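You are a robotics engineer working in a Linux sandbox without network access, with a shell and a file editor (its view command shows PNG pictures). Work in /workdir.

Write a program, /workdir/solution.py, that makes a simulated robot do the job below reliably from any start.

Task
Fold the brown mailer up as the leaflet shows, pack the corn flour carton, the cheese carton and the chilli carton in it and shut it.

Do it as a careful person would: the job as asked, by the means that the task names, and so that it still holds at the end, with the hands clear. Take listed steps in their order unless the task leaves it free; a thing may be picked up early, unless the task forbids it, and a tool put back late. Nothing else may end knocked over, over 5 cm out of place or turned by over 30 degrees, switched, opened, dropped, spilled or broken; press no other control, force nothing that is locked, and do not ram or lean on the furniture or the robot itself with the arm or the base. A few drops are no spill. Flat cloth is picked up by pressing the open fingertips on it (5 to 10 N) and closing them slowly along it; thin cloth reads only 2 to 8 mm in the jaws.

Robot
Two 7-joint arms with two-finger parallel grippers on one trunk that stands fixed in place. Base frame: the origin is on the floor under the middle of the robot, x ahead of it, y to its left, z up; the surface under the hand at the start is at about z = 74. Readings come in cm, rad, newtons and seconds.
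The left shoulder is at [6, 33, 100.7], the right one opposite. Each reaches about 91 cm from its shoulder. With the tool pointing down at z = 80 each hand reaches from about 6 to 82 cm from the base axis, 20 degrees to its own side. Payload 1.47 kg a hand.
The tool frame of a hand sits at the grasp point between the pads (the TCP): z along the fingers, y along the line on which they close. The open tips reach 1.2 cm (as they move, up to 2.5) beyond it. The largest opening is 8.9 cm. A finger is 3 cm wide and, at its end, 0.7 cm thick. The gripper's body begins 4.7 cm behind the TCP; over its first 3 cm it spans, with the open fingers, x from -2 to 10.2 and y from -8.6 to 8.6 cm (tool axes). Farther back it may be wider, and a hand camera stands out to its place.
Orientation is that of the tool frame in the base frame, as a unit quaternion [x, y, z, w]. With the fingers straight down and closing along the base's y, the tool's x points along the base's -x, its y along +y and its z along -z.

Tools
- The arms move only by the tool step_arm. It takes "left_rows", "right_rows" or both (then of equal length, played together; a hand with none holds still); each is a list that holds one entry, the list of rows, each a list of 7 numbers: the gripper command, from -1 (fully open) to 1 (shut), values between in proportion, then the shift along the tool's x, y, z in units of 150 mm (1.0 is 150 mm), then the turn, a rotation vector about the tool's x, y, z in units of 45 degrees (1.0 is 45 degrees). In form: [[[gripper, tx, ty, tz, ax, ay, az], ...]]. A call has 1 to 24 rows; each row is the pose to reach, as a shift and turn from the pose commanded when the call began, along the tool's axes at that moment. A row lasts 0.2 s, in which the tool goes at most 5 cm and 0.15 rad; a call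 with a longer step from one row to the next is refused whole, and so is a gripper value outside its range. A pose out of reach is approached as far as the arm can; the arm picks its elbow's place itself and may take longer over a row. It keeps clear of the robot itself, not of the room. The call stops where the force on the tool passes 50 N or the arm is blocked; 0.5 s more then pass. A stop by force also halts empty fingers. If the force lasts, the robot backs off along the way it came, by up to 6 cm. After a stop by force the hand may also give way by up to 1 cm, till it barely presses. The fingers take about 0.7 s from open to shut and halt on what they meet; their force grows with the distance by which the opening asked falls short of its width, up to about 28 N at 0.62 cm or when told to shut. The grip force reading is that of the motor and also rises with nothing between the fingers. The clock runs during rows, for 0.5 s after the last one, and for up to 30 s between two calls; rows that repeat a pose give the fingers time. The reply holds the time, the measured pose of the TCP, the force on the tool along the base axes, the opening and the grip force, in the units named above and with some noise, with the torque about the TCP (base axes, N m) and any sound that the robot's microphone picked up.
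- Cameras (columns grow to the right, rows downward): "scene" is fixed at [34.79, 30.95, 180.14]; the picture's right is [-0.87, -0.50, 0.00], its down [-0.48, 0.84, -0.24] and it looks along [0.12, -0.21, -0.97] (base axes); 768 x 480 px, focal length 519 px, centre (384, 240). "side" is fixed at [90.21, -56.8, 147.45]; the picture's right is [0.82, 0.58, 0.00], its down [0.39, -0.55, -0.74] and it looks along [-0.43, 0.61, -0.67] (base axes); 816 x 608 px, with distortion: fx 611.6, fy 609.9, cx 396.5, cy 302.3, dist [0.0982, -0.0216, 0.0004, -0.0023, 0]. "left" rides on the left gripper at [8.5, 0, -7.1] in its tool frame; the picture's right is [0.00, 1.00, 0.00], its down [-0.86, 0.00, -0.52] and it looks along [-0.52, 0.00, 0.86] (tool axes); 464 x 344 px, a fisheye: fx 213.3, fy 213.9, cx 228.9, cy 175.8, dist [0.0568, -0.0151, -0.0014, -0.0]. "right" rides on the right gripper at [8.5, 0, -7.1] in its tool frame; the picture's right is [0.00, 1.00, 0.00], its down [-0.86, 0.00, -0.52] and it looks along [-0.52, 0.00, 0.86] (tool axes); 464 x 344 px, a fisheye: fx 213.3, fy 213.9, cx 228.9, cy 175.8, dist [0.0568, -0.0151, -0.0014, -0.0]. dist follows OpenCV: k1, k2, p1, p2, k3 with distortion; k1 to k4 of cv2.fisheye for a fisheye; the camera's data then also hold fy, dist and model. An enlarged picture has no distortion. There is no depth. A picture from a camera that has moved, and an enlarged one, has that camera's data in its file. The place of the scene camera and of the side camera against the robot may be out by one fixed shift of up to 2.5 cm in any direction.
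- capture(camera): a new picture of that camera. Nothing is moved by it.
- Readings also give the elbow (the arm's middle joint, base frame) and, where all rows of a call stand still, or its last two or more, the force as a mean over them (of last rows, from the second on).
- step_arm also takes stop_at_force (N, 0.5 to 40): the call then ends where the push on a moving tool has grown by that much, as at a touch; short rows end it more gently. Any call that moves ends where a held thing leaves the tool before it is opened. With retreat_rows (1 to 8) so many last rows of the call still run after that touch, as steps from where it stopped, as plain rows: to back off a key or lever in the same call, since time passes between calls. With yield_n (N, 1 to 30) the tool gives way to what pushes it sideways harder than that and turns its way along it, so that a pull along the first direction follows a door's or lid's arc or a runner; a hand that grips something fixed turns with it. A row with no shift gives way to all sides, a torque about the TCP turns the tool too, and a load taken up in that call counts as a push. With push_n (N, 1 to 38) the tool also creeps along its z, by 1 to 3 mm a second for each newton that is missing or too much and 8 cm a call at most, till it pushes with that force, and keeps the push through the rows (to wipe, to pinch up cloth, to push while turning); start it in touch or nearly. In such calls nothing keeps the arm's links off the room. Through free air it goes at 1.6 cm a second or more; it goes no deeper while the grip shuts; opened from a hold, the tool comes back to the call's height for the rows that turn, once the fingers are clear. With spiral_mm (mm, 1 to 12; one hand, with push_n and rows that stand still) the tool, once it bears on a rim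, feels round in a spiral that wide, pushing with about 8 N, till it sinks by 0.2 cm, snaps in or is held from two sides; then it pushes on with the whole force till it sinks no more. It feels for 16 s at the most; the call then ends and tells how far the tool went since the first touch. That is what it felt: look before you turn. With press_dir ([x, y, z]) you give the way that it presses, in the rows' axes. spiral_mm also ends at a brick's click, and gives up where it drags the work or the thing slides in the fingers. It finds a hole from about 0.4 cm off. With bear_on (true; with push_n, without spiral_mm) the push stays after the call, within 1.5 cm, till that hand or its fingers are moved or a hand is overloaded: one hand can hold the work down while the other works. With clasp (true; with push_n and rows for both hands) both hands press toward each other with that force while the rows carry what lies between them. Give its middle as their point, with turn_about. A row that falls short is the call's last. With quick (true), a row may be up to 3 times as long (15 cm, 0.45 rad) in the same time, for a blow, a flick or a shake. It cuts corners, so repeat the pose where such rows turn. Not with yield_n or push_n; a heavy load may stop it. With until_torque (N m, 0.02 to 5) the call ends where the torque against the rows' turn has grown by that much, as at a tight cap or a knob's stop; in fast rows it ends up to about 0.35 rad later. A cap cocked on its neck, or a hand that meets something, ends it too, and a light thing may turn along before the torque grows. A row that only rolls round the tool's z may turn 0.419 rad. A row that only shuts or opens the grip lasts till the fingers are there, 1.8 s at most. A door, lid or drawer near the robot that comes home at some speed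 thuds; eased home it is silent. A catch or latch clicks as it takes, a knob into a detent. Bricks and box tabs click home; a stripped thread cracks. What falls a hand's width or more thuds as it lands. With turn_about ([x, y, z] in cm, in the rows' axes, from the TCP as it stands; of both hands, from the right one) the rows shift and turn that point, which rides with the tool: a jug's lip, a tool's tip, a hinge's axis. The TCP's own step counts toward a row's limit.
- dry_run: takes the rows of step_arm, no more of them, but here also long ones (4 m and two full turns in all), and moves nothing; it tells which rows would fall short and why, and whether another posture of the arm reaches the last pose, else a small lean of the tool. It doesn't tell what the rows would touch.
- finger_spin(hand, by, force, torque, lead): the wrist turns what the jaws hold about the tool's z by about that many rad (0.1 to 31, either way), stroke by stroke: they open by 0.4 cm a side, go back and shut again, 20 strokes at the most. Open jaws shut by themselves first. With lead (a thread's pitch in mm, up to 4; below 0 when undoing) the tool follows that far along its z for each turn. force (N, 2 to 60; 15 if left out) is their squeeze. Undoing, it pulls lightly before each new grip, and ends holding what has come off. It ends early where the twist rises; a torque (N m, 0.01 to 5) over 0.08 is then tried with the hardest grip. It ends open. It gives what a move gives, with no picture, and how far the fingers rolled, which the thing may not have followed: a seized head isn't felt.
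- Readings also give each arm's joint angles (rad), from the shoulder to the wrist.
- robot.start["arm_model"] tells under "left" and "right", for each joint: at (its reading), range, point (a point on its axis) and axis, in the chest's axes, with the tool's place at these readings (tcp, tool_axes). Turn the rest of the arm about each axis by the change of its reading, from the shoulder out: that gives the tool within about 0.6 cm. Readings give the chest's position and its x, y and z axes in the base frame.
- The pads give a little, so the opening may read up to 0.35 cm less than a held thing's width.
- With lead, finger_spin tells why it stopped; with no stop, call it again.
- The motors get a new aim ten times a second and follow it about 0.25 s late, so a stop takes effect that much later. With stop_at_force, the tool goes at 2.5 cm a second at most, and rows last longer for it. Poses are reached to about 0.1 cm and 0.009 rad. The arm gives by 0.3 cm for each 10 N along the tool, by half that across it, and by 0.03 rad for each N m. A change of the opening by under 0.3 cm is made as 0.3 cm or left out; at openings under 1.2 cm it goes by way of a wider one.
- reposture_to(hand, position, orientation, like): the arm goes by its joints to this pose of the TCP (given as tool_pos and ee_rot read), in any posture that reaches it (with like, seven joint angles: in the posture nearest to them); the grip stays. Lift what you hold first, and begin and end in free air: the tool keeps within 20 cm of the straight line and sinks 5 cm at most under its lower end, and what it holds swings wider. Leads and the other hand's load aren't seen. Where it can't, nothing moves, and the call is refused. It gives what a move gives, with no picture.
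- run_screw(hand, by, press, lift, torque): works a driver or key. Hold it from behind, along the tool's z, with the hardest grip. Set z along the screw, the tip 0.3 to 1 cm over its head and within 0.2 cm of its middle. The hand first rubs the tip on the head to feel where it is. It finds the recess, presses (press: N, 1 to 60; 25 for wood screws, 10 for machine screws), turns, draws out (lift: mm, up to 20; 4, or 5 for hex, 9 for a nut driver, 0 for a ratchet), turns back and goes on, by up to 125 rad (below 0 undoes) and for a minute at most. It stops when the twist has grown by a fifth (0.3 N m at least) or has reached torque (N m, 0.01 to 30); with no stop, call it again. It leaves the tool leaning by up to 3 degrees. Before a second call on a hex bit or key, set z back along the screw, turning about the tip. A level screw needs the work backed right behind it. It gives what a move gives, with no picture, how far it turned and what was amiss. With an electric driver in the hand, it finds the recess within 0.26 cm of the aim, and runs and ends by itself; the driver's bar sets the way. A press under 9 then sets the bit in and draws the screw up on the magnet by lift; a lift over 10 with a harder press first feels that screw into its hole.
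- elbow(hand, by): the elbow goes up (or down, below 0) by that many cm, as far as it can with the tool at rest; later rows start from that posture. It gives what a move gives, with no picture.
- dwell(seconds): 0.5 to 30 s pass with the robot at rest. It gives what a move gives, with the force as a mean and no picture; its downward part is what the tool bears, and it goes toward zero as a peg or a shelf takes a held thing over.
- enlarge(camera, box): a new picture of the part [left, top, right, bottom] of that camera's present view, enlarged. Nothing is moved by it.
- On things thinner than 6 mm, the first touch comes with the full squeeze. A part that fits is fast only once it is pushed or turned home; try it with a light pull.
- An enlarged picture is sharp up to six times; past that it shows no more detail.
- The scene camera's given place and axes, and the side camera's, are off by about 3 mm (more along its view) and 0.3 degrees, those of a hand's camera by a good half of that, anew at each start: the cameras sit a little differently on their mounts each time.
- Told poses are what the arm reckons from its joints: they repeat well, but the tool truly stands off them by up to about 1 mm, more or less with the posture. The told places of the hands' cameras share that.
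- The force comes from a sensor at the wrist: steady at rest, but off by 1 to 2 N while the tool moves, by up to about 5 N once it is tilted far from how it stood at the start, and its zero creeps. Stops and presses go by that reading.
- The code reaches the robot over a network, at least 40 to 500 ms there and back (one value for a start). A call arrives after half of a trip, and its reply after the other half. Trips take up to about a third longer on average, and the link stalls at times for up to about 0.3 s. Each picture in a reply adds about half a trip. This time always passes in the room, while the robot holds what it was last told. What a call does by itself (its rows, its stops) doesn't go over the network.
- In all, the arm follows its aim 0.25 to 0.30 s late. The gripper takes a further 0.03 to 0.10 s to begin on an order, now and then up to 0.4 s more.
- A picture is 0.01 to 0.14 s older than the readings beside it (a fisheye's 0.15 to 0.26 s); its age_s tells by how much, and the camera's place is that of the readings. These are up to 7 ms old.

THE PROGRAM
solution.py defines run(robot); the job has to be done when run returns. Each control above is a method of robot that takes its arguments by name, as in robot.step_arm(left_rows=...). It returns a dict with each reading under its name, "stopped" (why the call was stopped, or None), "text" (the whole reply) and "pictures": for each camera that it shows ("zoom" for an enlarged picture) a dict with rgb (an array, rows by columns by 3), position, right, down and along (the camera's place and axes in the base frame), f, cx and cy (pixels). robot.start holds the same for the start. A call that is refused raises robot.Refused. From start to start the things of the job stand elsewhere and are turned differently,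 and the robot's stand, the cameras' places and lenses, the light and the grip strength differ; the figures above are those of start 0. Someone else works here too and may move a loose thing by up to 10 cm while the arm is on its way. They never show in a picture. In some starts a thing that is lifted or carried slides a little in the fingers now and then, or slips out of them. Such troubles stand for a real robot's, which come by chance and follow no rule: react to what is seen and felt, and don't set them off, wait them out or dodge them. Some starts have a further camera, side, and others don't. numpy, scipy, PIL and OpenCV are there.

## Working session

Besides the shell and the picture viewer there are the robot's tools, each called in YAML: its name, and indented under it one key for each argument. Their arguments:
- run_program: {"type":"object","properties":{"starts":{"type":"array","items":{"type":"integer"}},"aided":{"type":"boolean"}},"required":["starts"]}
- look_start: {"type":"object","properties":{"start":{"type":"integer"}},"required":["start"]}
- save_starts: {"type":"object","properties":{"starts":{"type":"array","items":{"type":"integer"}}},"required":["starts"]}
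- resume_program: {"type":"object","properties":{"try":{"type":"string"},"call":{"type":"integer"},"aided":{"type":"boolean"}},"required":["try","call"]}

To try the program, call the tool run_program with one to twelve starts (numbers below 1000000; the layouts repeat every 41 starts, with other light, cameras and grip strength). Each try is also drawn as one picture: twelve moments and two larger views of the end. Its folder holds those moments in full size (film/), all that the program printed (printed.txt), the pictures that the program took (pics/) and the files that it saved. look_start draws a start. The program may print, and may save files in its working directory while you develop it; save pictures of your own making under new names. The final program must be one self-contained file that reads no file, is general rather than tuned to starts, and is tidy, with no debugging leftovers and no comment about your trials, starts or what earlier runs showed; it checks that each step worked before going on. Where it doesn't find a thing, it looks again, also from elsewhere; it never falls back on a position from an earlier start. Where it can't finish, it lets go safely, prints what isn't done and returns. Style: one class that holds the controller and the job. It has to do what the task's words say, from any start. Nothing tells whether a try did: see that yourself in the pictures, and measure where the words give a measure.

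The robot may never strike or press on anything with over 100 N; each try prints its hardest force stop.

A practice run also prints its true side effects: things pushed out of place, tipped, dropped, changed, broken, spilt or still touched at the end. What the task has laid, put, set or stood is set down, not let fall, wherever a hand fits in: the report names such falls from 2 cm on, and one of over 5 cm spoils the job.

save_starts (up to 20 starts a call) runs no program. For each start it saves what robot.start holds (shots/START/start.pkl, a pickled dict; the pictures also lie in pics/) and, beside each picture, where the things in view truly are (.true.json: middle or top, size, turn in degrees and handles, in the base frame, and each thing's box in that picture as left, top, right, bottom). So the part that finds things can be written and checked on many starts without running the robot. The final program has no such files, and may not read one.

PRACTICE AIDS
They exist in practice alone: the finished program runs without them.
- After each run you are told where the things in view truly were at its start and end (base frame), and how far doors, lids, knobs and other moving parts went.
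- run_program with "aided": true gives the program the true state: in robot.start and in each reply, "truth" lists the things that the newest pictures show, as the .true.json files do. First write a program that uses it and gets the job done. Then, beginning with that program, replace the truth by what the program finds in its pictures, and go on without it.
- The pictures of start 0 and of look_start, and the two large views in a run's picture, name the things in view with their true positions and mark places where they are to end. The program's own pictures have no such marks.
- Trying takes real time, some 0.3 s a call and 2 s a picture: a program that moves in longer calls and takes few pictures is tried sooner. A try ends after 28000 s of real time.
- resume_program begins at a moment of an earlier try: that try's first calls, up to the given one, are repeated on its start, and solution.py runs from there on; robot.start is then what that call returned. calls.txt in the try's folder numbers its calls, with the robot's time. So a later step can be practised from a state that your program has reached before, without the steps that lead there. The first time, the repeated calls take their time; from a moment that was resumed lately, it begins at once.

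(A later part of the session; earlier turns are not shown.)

```bash
cd /workdir && sed -n 361,703p src/d_job.py; cat b.py; cat sm.py
```

```text
            self.slide_blank(vec(min(45, self.edge + 23), -3, -90))
            self.hold_base(self.OTHER[hand], 5, 0)
            self.locate(hand)
        self.move(hand, vec(10, -15, 12), pose(28, 1.7))
        self.move(hand, *map(pose, range(30, 133, 6)), speed=6, hold=1)
        self.move(hand, *map(pose, range(136, 177, 4)), speed=6, stop_at_force=11)
        self.move(hand, *map(pose, np.linspace(140, 75, 8)), pose(70, 1)[0] + 9 * Z, speed=10)
        self.stand_by(hand)
        self.expect({'front': 71}, 10)

    def fold_back(self, hand):
        """The same for the back wall: first by the wing, then by the wall itself."""
        def pose(angle, inward=0.0, gap=0.0):
            axes = rot(X, -15 * inward) @ rot(Y, 45 * (1 - inward)) @ self.ALONG
            normal = rot(X, angle) @ Z
            contact = vec(12.6 - 6.4 * inward, 6.4, 0.15) + rot(X, angle) @ vec(0, 13 - 7.5 * inward, -0.15 - gap)
            depth = ramp(angle, (70, 95), (2.5, 0))
            lead = max(normal @ axes @ vec(a, b, -depth) for a in (-1.6, 1.6) for b in (-0.65, 0.65))
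            return contact - lead * normal, axes

        self.let_up(self.OTHER[hand])
        self.hold_flap(self.OTHER[hand])
        self.locate(hand)
        first = self.angles['back'] - 10
        place, axes = pose(first, gap=1)
        self.move(hand, (vec(24, 6, 18), axes), place + vec(9, 0, 4), place)
        self.move(hand, *map(pose, np.linspace(first, 120, 16)), speed=12)
        inward = [pose(120 + 5 * k, k) for k in np.linspace(0, 1, 7)]
        self.move(hand, *inward, speed=10, hold=1)
        self.move(hand, *[pose(a, 1) for a in range(130, 171, 4)], speed=6, stop_at_force=11)
        self.move(hand, pose(135, 1), *inward[::-1], *map(pose, range(112, 63, -8)), speed=15)
        self.shift(hand, vec(9, 0, 6))
        self.stand_by(hand)
        self.expect({'back': 73}, 10)
        self.locate(hand)
        if min(self.angles['front'], self.angles['back']) < 55:
            raise RuntimeError('the front and back wall do not stay up')

    # ---------------------------------------------------------------- ears and side walls

    def fold_ear(self, hand, wall):
        """Folds the ear nearly flat on its wall, so that it springs back to a right angle."""
        end = 1 if wall == 'back' else -1
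        up = rot(X, end * self.angles[wall]) @ Y * end
        inward = end * np.cross(X, up)
        crease = vec(10.5, 6.4 * end, 0.15) + 2.8 * up

        def pose(angle, gap=0.0):
            axes = rot(Z, -end * ramp(angle, (70, 160), (0, 35))) @ rot(Y, 50) @ self.ACROSS
            cos, sin = math.cos(math.radians(angle)), math.sin(math.radians(angle))
            normal = cos * inward - sin * X
            lead = 0.15 + gap + abs(normal @ axes[:, :2]) @ (1.6, 0.65)
            return crease + 4.2 * (cos * X + sin * inward) - lead * normal, axes

        place, axes = pose(-10, 1.5)
        self.move(hand, (place + vec(8, 0, 9), axes, 0), place + vec(4, 0, 3), place)
        self.move(hand, *map(pose, np.linspace(-10, 175, 17)), speed=10, hold=1)
        self.move(hand, *map(pose, np.linspace(155, 70, 6)), pose(70)[0] + vec(4, 0, 5), speed=15)
        self.expect({f'{hand} {wall} ear': 85})
        if wall in self.loose:
            self.expect({wall: min(self.angles[wall], 57)}, 8)

    def fold_ears(self, hand):
        """Folds all four ears. The hand ends gripping the front wall."""
        for worker in (hand, self.OTHER[hand]):
            if worker != hand:
                self.pinch_front(hand, 15)
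                self.let_up(worker)
                self.locate(worker)
            for wall in ('front', 'back'):
                for _ in range(3):
                    self.fold_ear(worker, wall)
                    self.stand_by(worker)
                    self.locate(worker)
                    if not self.shows_instead({f'{worker} {wall} ear': 5}):
                        break
                else:
                    raise RuntimeError(f'the {worker} {wall} ear could not be folded')

    def right_back_wall(self, hand):
        """Pushes the back wall up again, which the work on its ears has let sag."""
        def pose(angle):
            return vec(11.2, 7.15, 0.15) + rot(X, angle) @ vec(0, 10, -0.15), rot(Y, 50) @ self.ALONG

        self.move(hand, (vec(23, 8, 13), pose(0)[1]), pose(35)[0] + vec(9, 0, 5), pose(35))
        self.move(hand, *map(pose, np.linspace(35, 96, 8)), speed=10, hold=2)
        self.move(hand, pose(80), pose(70), pose(65)[0] + vec(10, 0, 6), speed=10)
        self.stand_by(hand)
        self.expect({'back': 71}, 8)

    def pinch_front(self, hand, lean=0):
        """Grips the front wall from above and holds it at this lean, which keeps the box in place."""
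        axes = rot(X, lean) @ rot(Y, 20) @ self.ALONG
        grip = vec(6, -6.4, 0.15) + rot(X, lean) @ Z * 2.85
        for _ in range(3):
            self.locate(hand)
            sag = 90 - lean - self.angles['front']
            aside, opening = -0.07 * sag * Y, ramp(sag, (0, 15), (6, self.OPEN))
            self.move(hand, (grip + aside - 13 * axes[:, 2], axes, opening), grip + aside)
            self.move(hand, *[(grip + k * aside, None, k * opening) for k in np.linspace(0.85, 0, 7)], hold=4)
            if self.pinches_card(hand):
                self.expect({'front': 90 - lean})
                return
            self.let_go_front(hand)
            self.stand_by(hand)
        raise RuntimeError('the front wall could not be gripped')

    def let_go_front(self, hand):
        self.set_jaws(hand, 4, hold=2)
        self.shift(hand, vec(3, 0, 9))

    def roll_pose(self, outer, inner):
        """Jaws astride the side flap, with its outer wall and its inner wall at these angles."""
        def ray(angle):
            return rot(-Y, angle) @ X

        knee = vec(10.82, 0, 0.15) + 6.51 * ray(outer) + 0.68 * ray(outer + inner / 2)
        contact = knee + ramp(inner, (90, 150), (4.4, 5.8)) * ray(outer + inner) + 0.15 * ray(outer + inner - 90)
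        tilt = rot(Y, ramp(inner, (0, 60, 90, 135, 180), (45, 45, 36, 14, 0)))
        across = tilt @ X
        contact = contact + across * 0.65 * np.clip(-4 * ray(outer + inner + 90) @ across, 0, 1)
        opening = np.clip((10.97 - contact[0]) / across[0], 0, min(ramp(inner, (0, 60), (0, 7)), 8.5))
        axes = tilt @ rot(Z, ramp(outer, (35, 83), (-35, 0))) @ self.ACROSS
        return contact + across * opening / 2 - tilt @ Z * self.shortening(opening), axes, opening

    def raise_side(self, hand):
        """The other hand tips the box so that a finger gets under the side flap, which it then folds up."""
        holder = self.OTHER[hand]
        place, axes = self.at(holder), self.attitude(holder)
        heel, tip = 10.9 * X, rot(Y, 8)
        for _ in range(3):
            self.move(hand, (vec(28, -2, 14), *self.roll_pose(0, 0)[1:]), vec(28, 0, 1.5))
            self.move(holder, (heel + tip @ (place - heel), tip @ axes), hold=1)
            self.move(hand, vec(22.3, 0, 1.5), speed=8)
            self.move(holder, (place, axes), hold=1)
            self.move(hand, *[self.roll_pose(a, 0) for a in range(20, 98, 7)], speed=10, hold=1)
            self.move(hand, *[self.roll_pose(a, 0) for a in range(84, 35, -12)], vec(27, 0, 14), speed=12)
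            self.stand_by(hand)
            self.expect({f'{hand} outer': 50}, 10)
            self.locate(hand)
            if not self.shows_instead({f'{hand} outer': 0}):
                self.expect({f'{hand} outer': self.angles[f'{hand} outer']})
                return
        raise RuntimeError(f'the {hand} side wall could not be raised')

    def raise_sides(self, hand):
        """Raises both side flaps while front and back still lean, so that the ears cannot catch on them."""
        other = self.OTHER[hand]
        self.right_back_wall(hand)
        self.raise_side(hand)
        self.let_go_front(other)
        self.stand_by(other)
        self.expect({'front': 72}, 8)
        self.pinch_front(hand, 15)
        self.locate(other)
        self.raise_side(other)

    def start_roll(self, hand):
        """Stands the outer wall up and bends the inner wall over between the jaws."""
        self.move(hand, (vec(27, -1, 14), *self.roll_pose(0, 0)[1:]), self.roll_pose(30, 0))
        self.move(hand, *[self.roll_pose(a, 0) for a in range(41, 91, 7)], speed=10, hold=1)
        self.move(hand, *[self.roll_pose(90, a) for a in range(10, 61, 10)], speed=8, hold=1)

    def clamp_ears(self, hand):
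        """Presses on this side's two ears and draws them together, which stands both their walls up."""
        self.let_go_front(hand)
        self.move(hand, (vec(10.7, -2, 12), self.ALONG, self.OPEN), vec(10.7, 0, 9), vec(10.7, 0, 6.8))
        self.press(hand, 11, 6)
        self.press(hand, 11, 2, *[(None, None, opening) for opening in np.linspace(8.5, 5.6, 12)])

    def lock_side(self, hand):
        """Rolls the inner wall in and squeezes the double wall, with the gripper's body pressing its tabs home."""
        clicks = self.clicks
        self.move(hand, *[self.roll_pose(90, a) for a in range(70, 161, 10)], speed=8, hold=1)
        for force in (32, 35, 37, 37):
            self.move(hand, (vec(9.9, 0.3, 1.9), rot(X, 24) @ self.ACROSS, 2.2), speed=5, hold=1)
            self.move(hand, (vec(10.48, 0.3, 1.9), None, 0), hold=4)
            self.press(hand, force, 4)
            self.press(hand, force, 8, (None, None, 1))
            self.set_jaws(hand, 2.5, hold=2)
            if self.clicks > clicks:
                break
        self.shift(hand, vec(0, -2, 9), speed=12)
        self.stand_by(hand)
        self.expect({f'{hand} {panel}': 90 for panel in ('outer', 'top', 'inner', 'front ear', 'back ear')})
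        self.expect({'front': 90, 'back': 89})
        self.locate(hand)
        if self.shows_instead({f'{hand} outer': 52, f'{hand} top': 50, f'{hand} inner': 60}):
            raise RuntimeError(f'the {hand} side wall did not lock')

    def first_side(self, hand):
        holder = self.OTHER[hand]
        self.start_roll(hand)
        self.clamp_ears(holder)
        self.lock_side(hand)
        self.shift(holder, 9 * Z, speed=8)
        self.stand_by(holder)

    def second_side(self, hand):
        holder = self.OTHER[hand]
        self.pinch_front(holder)
        self.locate(hand)
        self.start_roll(hand)
        self.lock_side(hand)
        self.let_go_front(holder)
        self.stand_by(holder)

    # ---------------------------------------------------------------- the lid

    def lid_corner(self, lid):
        """The crease between lid and tuck; the lid's angle is 0 upright and 90 shut."""
        return vec(0, 6.4, 6.67) + rot(X, lid) @ Z * 12.43

    def crease_tuck(self, hand):
        """Pinches the tuck and turns it far over, while the lid leans back to spare the wrist."""
        slanted = rot(Y, 55) @ self.ALONG

        def pose(tuck, lid=0.0, gap=0.0):
            turn = rot(X, tuck + lid)
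            return self.lid_corner(lid) + 5 * X + turn @ (3.2 * Z - gap * slanted[:, 2]), turn @ slanted

        lid = self.angles['lid']
        self.move(hand, vec(24, -2, 28), (*pose(0, lid, 9), 6), pose(0, lid))
        self.move(hand, (*pose(0), 0), hold=4)
        if not self.pinches_card(hand):
            raise RuntimeError('the tuck could not be gripped')
        self.move(hand, *[pose(a, ramp(a, (50, 128), (0, -30))) for a in np.linspace(0, 128, 16)], speed=12, hold=1)
        self.move(hand, *[pose(a, ramp(a, (70, 128), (4, -30))) for a in np.linspace(128, 70, 7)], (None, None, 3), hold=2)
        self.move(hand, pose(70, 0, 7))
        self.stand_by(hand)
        self.expect({'tuck': 65}, 10)

    def crease_wing(self, hand):
        """Folds the wing nearly flat on the lid between the jaws, so that it springs back to a right angle."""
        axes = rot(Y, 72) @ self.ALONG

        def pose(angle, gap=0.0):
            cos, sin = math.cos(math.radians(angle)), math.sin(math.radians(angle))
            contact = vec(9.68, 6.4, 12.9) + 4.1 * vec(cos, -sin, 0) + (0.15 + gap) * vec(sin, cos, 0)
            contact += vec(0.5 * sin, 0.65 * np.clip(4 * cos, 0, 1), 0)
            opening = max(0, 6.55 + ramp(angle, (90, 150), (0.6, 0)) - contact[1])
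            return contact + Y * opening / 2 + axes[:, 2] * self.shortening(opening), axes, opening

        place = pose(-12, 0.8)[0]
        self.move(hand, (place + vec(10, 0, 6), axes, 0), place)
        self.move(hand, *map(pose, np.linspace(-12, 168, 17)), speed=8, hold=3)
        self.move(hand, *map(pose, np.linspace(155, 75, 6)), pose(75)[0] + vec(9, 0, 3), speed=10)
        self.stand_by(hand)
        self.expect({f'{hand} wing': 88}, 8)

    def crease_flaps(self):
        for hand in ('right', 'left'):
            holder = self.OTHER[hand]
            self.pinch_front(holder)
            self.locate(hand)
            if hand == 'right':
                self.crease_tuck(hand)
            self.crease_wing(hand)
            self.let_go_front(holder)
            self.stand_by(holder)

    def corner_pose(self, lid, tuck, radius, slack=0.0, opening=None):
        """Jaws astride the lid's corner: one fingertip on the lid, the other at this radius on the tuck."""
        tilt = max(0, lid - 43)
        rear, slope = math.radians(lid - tilt), math.radians(lid - tilt + tuck - 90)
        depth = radius * math.sin(slope) - 0.15 * math.cos(slope)
        back = max(depth, 0) * math.tan(rear) + 0.15 / math.cos(rear) + slack
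        opening = opening or back + radius * math.cos(slope) + 0.15 * math.sin(slope)
        place = self.lid_corner(lid) + rot(X, tilt) @ vec(0, back - opening / 2, -depth - self.shortening(opening))
        return place, rot(X, tilt) @ self.ALONG, opening

    def shut(self, hand):
        """Carries the lid down by its corner with the tuck bent in, then presses it home."""
        def carried(lid, opening=None):
            stages = (6, 30, 45, 73)
            return self.corner_pose(lid, ramp(lid, stages, (92, 122, 125, 125)), ramp(lid, stages, (4.7, 4, 3.4, 3.1)),
                                    opening=opening)

        def pushed(lid, tilt, radius):
            axes = rot(X, tilt) @ self.ALONG
            return vec(0, 6.4, 6.67) + rot(X, lid) @ vec(0, 0.15, radius) - axes @ self.far_pad(7.5, 0), axes

        self.locate(*self.HANDS)
        place, axes, opening = self.corner_pose(0, 62, 4.7, 1.8)
        self.move(hand, (vec(20, -3, 29), axes, opening), place + 6 * Z, place)
        self.move(hand, self.corner_pose(3, 78, 4.7, 0.8), self.corner_pose(6, 92, 4.7, 0.3), speed=5, hold=1)
        self.move(hand, *map(carried, np.linspace(10, 73, 15)), speed=6, hold=2)
        self.move(hand, carried(73, 6), carried(73, 7.5), speed=4, hold=1)
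        self.move(hand, pushed(76, 20, 8.2), pushed(82, 8, 8.6), pushed(88, 3, 9), speed=5, hold=1)
        self.press(hand, 10, 8)
        self.shift(hand, 12 * Z, speed=8)
        self.stand_by(hand)
        self.expect({'lid': 90}, 15)
        self.expect({'tuck': 90, 'left wing': 90, 'right wing': 90})
        self.locate(*self.HANDS)
        if self.angles['lid'] < 82:
            raise RuntimeError('the lid does not stay shut')

    # ---------------------------------------------------------------- the job

    def steps(self):
        return [
            ('finding the things', self.survey),
            ('putting the cartons aside', self.clear_table),
            ('turning the blank', lambda: self.slide_blank(self.blank_goal())),
            ('raising the lid', lambda: self.raise_lid('right')),
            ('creasing the front wall', lambda: self.start_front_crease('right')),
            ('folding the front wall', lambda: self.fold_front('right')),
            ('folding the back wall', lambda: self.fold_back('right')),
            ('folding the ears', lambda: self.fold_ears('right')),
            ('raising the side walls', lambda: self.raise_sides('left')),
            ('rolling the right side wall', lambda: self.first_side('right')),
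            ('rolling the left side wall', lambda: self.second_side('left')),
            ('packing the corn flour', lambda: self.pack('corn flour', -6.1)),
            ('packing the cheese', lambda: self.pack('cheese', 6.3)),
            ('packing the chilli', lambda: self.pack('chilli', 0.2)),
            ('folding the tuck and the wings', self.crease_flaps),
            ('shutting the lid', lambda: self.shut('right')),
        ]

    def let_go(self):
        for hand in self.HANDS:
            try:
                self.sync(hand)
                if any(self.holds(hand, name) for name in self.CARTONS):
                    self.play({hand: [vec(*self.tip(hand)[:2], self.table + 0.5)]}, stop_at_force=4)
                self.set_jaws(hand, min(self.OPEN, self.width(hand) + 1))
                self.play({hand: [self.tip(hand) - 8 * self.axes[hand][:, 2]]}, speed=8)
            except (RuntimeError, self.robot.Refused) as trouble:
                print(f'The {hand} hand could not draw back: {trouble}')

    def work(self):
        steps = self.steps()
        for done, (_, step) in enumerate(steps):
            try:
                step()
            except (RuntimeError, self.robot.Refused) as trouble:
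                self.let_go()
                print(f'Gave up: {trouble}. Not done: ' + ', '.join(name for name, _ in steps[done:]) + '.')
                return
        print('The mailer is folded, packed and shut.')


#!/usr/bin/env python3
"""b.py final | b.py [from=TRY:STEP] [last=N] [v=a,b] [film=a,b] [snap=1,2] [cams=side,scene] [extra=file]"""
import sys, pickle, base64, glob, ast
src = ''.join(open(f'/workdir/src/{n}.py').read() for n in ('a_head', 'b_motion', 'c_vision', 'd_job'))
if sys.argv[1:] == ['final']: src += open('/workdir/src/z_run.py').read()
else:
    o = dict(a.split('=') for a in sys.argv[1:]); call, first, state = 0, 0, ''
    if 'from' in o:
        t, k = o['from'].split(':'); d = glob.glob(f'/workdir/runs/{t}*')[0]; first = int(k)
        call, st = pickle.load(open(f'{d}/state{k}.pkl', 'rb')); state = base64.b64encode(pickle.dumps(st)).decode(); print('resume', d.split('/')[-1], call)
    L = lambda k, d='': [x for x in o.get(k, d).split(',') if x]
    src += f"CALL={call}; FIRST={first}; LAST={o.get('last')}; STATE={state!r}; VERBOSE={L('v')}; FILM={L('film')}; SNAP={[int(x) for x in L('snap')]}; CAMS={L('cams','side')}\n" + open('/workdir/dev.py').read()
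    if 'extra' in o: src += open(o['extra']).read()
ast.parse(src); open('/workdir/solution.py', 'w').write(src)
#!/usr/bin/env python3
"""sm.py RUN... : condensed log"""
import sys, glob, re
for a in sys.argv[1:]:
  for d in sorted(glob.glob(f'/workdir/runs/{a}*')):
    print('==', d.split('/')[-1]); out = []; seen = {}
    for l in open(d + '/log.txt'):
        l = l.rstrip()
        m = re.match(r'(\d+) .* #(\d+) t=(\d+)', l)
        if m: out.append(f'\n{m[1]}@{m[2]}' if False else f'<{m[1]}@{m[2]}>'); continue
        m = re.match(r'\s+loc#(\d+) err ([-\d.]+),([-\d.]+),([-\d]+) sh([\d.]+)(.*)\|(.*)', l)
        if m:
            if max(abs(float(m[2])), abs(float(m[3]))) > .5 or abs(int(m[4])) > 1.5 or float(m[5]) < .78: out.append('\n' + l.strip()[:150] + '\n')
            else:
                ch = []
                for k, v in re.findall(r'(\w+)=(-?\d+)', m[7]):
                    if abs(seen.get(k, 0) - int(v)) > 5: ch.append(f'{k}{v}'); seen[k] = int(v)
                out += ch
            continue
        if 'instead' in l and l.endswith('False') and float(re.search(r'm=([\d.]+)', l)[1]) < .2: continue
        if "click, click']" in l: out.append('click' + re.search(r'#\d+', l)[0]); continue
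        m = re.match(r"\s+#\d+ peel.*r:\[\s*\S+\s+\S+\s+(\S+)\s*\] F\[\s*\S+\s+(\S+)", l)
        if m and "['" not in l:
            if float(m[1]) > 1 or float(m[2]) > 6: out.append("p" + m[2])
            continue
        if l.startswith('  inbox'): out.append(l.strip()[6:]); continue
        if l.endswith("['HELD-LEFT']"): out.append('HL'); continue
        m = re.match(r'\s+carton (\w+).* True \[\s*(\S+)\s+(\S+)\s+(\S+)\s*\] \(\[(\S+), (\S+), (\S+)\]', l)
        if m and float(m[7]) > 75.1 and abs(float(m[3]) - float(m[6])) < .7: out.append(f'{m[1]}({m[5]},{m[6]})'); continue
        out.append('\n' + re.sub(r'\s+', ' ', l)[:210] + '\n')
    print(re.sub(r'\n\s*\n', '\n', ' '.join(out)).replace('\n ', '\n').strip())
```

```bash
cd /workdir && cat dev.py
```

```text
import pickle, base64, sys, traceback, time
np.set_printoptions(precision=1, suppress=True, linewidth=200)
_LOG = open('log.txt', 'w', buffering=1)
_print = print
def print(*a): _print(*a, file=_LOG)
def _ab(n): return ''.join(w[0] for w in n.split()).upper()
def corner(s, hand):
    m = s.robot.start['arm_model'][hand] if 'arm_model' in s.robot.start else None
    if m is None: return abs(s.reading[hand + '_elbow'][1]) + 6
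    q = s.reading[hand + '_joint angles']; R = np.eye(3); t = np.zeros(3)
    for k in range(4):
        p = np.array(m['point'][k]); r = Rotation.from_rotvec(np.array(m['axis'][k]) * (q[k] - m['at'][k])).as_matrix(); t = t + R @ (p - r @ p); R = R @ r
    return abs((R @ (np.array(m['point'][4]) + 34.25 * np.array(m['axis'][4]) * np.sign(np.dot(np.subtract(m['point'][3], m['point'][4]), m['axis'][4]))) + t)[1])
class Spy:
    def __init__(s, robot, base): s.r = robot; s.n = base; s.T = {}; s.start = robot.start; s.Refused = robot.Refused; s.fresh = {}; s.t = 0
    def __getattr__(s, k):
        f = getattr(s.r, k)
        def call(**kw):
            r = f(**kw); s.n += 1; s.t = r.get('time_s', s.t)
            if k == 'capture':
                for t in r.get('truth') or []:
                    n = t['name'].replace('brown mailer ', ''); s.T[n] = s.fresh[n] = t
            return r
        return call
class Dev(MailerPacker):
    STATE = ('pose', 'angles', 'loose', 'edge', 'cartons', 'grey', 'jaws', 'table', 'packed')
    def truth(s):
        f = s.robot.fresh; s.robot.fresh = {}; m = s.robot.T.get('brown mailer')
        if not m: return ''
        return f"M{m['centre'][0]},{m['centre'][1]},{m['yaw']:.0f}" + (f" tilt{m['tilt']}" if m['tilt'] else '') + ' ' + ' '.join(f"{_ab(n)}={t['now']:.0f}" for n, t in sorted(f.items()) if 'now' in t and abs(t['now']) > 2.4)
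    def snap(s, tag):
        s.robot.fresh = {}
        for c in CAMS:
            if c in s.robot.start['pictures'] or c == 'scene': s.robot.capture(camera=c)
        print(f'  [{tag} #{s.robot.n}]', s.truth())
    def play(s, ways, *a, **o):
        fr = sys._getframe(1)
        while fr.f_code.co_name in ('move', 'shift', 'set_jaws', 'stand_by', 'press', 'wrapped'): fr = fr.f_back
        who = f'{fr.f_code.co_name}:{fr.f_lineno}'; step = s.robot.step_arm; notes = []
        def logged(**kw):
            r = step(**kw)
            notes.extend(l[:90] for l in r['text'].split('\n') if not l.startswith(('left_', 'right_', 'chest', 'time_s', 'left joints', 'right joints', 'stopped', 'stops so far', 'hardest press')))
            if r['stopped'] and 'changed by' not in r['stopped']: notes.append('HELD-LEFT' if 'held thing' in r['stopped'] else r['stopped'][8:110])
            return r
        s.robot.step_arm = logged
        goal = {h: p[-1] for h, p in s.interpolate(ways, 20).items()}
        try: return super().play(ways, *a, **o)
        finally:
            del s.robot.step_arm
            for h, (p, R, w) in goal.items():
                Rm = Rotation.from_quat(s.reading[h + '_ee_rot']).as_matrix(); d = np.linalg.norm(p - s.TIP * R[:, 2] - s.reading[h + '_tool_pos']); an = math.degrees(Rotation.from_matrix(R.T @ Rm).magnitude())
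                if 'push_n' not in o and 'stop_at_force' not in o and (d > (1.7 if fr.f_code.co_name in ('let_up', 'lock_side', 'start_front_crease') else .9) or an > 4): notes.append(f'SHORT {h} {d:.1f}cm {an:.0f}deg j{np.array(s.reading[h + "_joint angles"])}')
            if s.pose is not None:
                line = f"   #{s.robot.n} {who} " + ' '.join(f"{h[0]}:{s.at(h)} F{s.force(h)} w{s.width(h)}" for h in s.HANDS if h in ways or np.linalg.norm(s.force(h)) > 3)
                far = {h: corner(s, h) for h in ways}
                if far.get('left', 0) > 62: notes.append(f"ELBOW {far['left']:.0f}")
                _FULL.write(line + ' ' + str(notes or '') + ' | ' + ' '.join(f"{h[0]}{far[h]:.0f}{np.array(s.reading[h + '_joint angles'])}" for h in ways) + '\n')
                if notes or fr.f_code.co_name in VERBOSE: print(line, notes or '')
            elif notes: print(who, notes)
            if fr.f_code.co_name in FILM: s.snap(who)
    def fit(s, *a, **k):
        r = super().fit(*a, **k); s.last = r; return r
    def locate(s, *hands, **k):
        s.robot.fresh = {}; before = dict(pose=s.pose.copy(), angles=dict(s.angles), loose=dict(s.loose), grey=s.grey)
        try: return super().locate(*hands, **k)
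        finally:
            m = s.robot.T.get('brown mailer'); e = ''
            if m: e = f"err {s.pose[0] - m['centre'][0]:.1f},{s.pose[1] - m['centre'][1]:.1f},{wrap(s.pose[2] - m['yaw']):.0f}"
            pickle.dump(dict(before, truth=dict(s.robot.fresh), views=[{k: v[k] for k in v if k not in ('lit', 'hue', 'strength')} for v in s.views], hands=hands), open(f'loc{s.robot.n:04d}.pkl', 'wb'))
            print(f"  loc#{s.robot.n} {e or s.pose} sh{s.last[1]:.2f}", ' '.join(f'{_ab(n)}~{s.angles[n]:.0f}' for n in s.loose), '|', s.truth())
    def shows_instead(s, angles):
        found = []
        for view in s.views:
            feared, hoped = (s.silhouette(view, s.mailer_faces({**s.angles, **change}), s.pose) for change in (angles, {}))
            found.extend(s.tint(view, 'card')[(cv2.erode(feared, np.ones((3, 3))) > cv2.dilate(hoped, np.ones((7, 7)))) & view['lit']])
        r = super().shows_instead(angles); print(f'     instead {_ab(list(angles)[0])} n={len(found)} m={np.mean(found or [0]):.2f}', r); return r
    def untwist(s, hand):
        j = np.array(s.reading[hand + '_joint angles']); r = super().untwist(hand)
        if r: print('  UNTWIST', hand, j, np.array(s.reading[hand + '_joint angles']))
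        return r
    def reposture(s, hand, *a):
        j = np.array(s.reading[hand + '_joint angles']); n = s.robot.n; super().reposture(hand, *a)
        _FULL.write(f"   #{s.robot.n} REPOSTURE {hand} {j} -> {np.array(s.reading[hand + '_joint angles'])}\n")
        if s.robot.n == n: print('  REPOSTURE REFUSED', hand, j)
    def find_in_box(s, hand, name):
        x = super().find_in_box(hand, name); t = s.robot.T.get(name + ' carton'); m = s.robot.T['brown mailer'] if t else None
        q = t and rot(Z, -m['yaw']) @ (np.array(t['centre']) - m['centre'])
        print(f"  inbox {name[:4]} {x if x is None else x * s.SIDE[hand]}", f"true({q[0]:.1f},{q[1]:.1f},z{t['centre'][2]},{wrap(t['yaw'] - m['yaw'] - 90, 180):.0f})" if t else '')
        return x
    def find_carton(s, name, *a, **k):
        ok = super().find_carton(name, *a, **k); t = s.robot.T.get(name + ' carton'); q = s.cartons.get(name)
        bad = t and q is not None and (np.hypot(q[0] - t['centre'][0], q[1] - t['centre'][1]) > .7 or abs(wrap(q[2] - t['yaw'], 180)) > 5)
        if not ok or bad or 'carton' in VERBOSE or sys._getframe(1).f_code.co_name == 'find_in_box': print('  carton', name, ok, q, t and (t['centre'], t['yaw']))
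        return ok
def run(robot):
    global _FULL
    _FULL = open('full.txt', 'w', buffering=1)
    s = Dev(Spy(robot, CALL)); t0 = time.time()
    if STATE: s.__dict__.update(pickle.loads(base64.b64decode(STATE)))
    for k, (name, step) in list(enumerate(s.steps()))[FIRST:LAST]:
        pickle.dump((s.robot.n, {n: s.__dict__[n] for n in s.STATE if n in s.__dict__}), open(f'state{k}.pkl', 'wb'))
        print(f'{k} {name} #{s.robot.n} t={s.robot.t:.0f} real={time.time() - t0:.0f}')
        try: step()
        except Exception as e:
            print('FAILED', repr(e)[:300], '' if isinstance(e, RuntimeError) else traceback.format_exc()); s.snap('fail'); s.let_go(); return
        if k == 0: print('  edge', s.edge, s.pose, s.cartons)
        if k in SNAP: s.snap('end')
    print(f'DONE #{s.robot.n} t={s.robot.t:.0f} real={time.time() - t0:.0f}')
```

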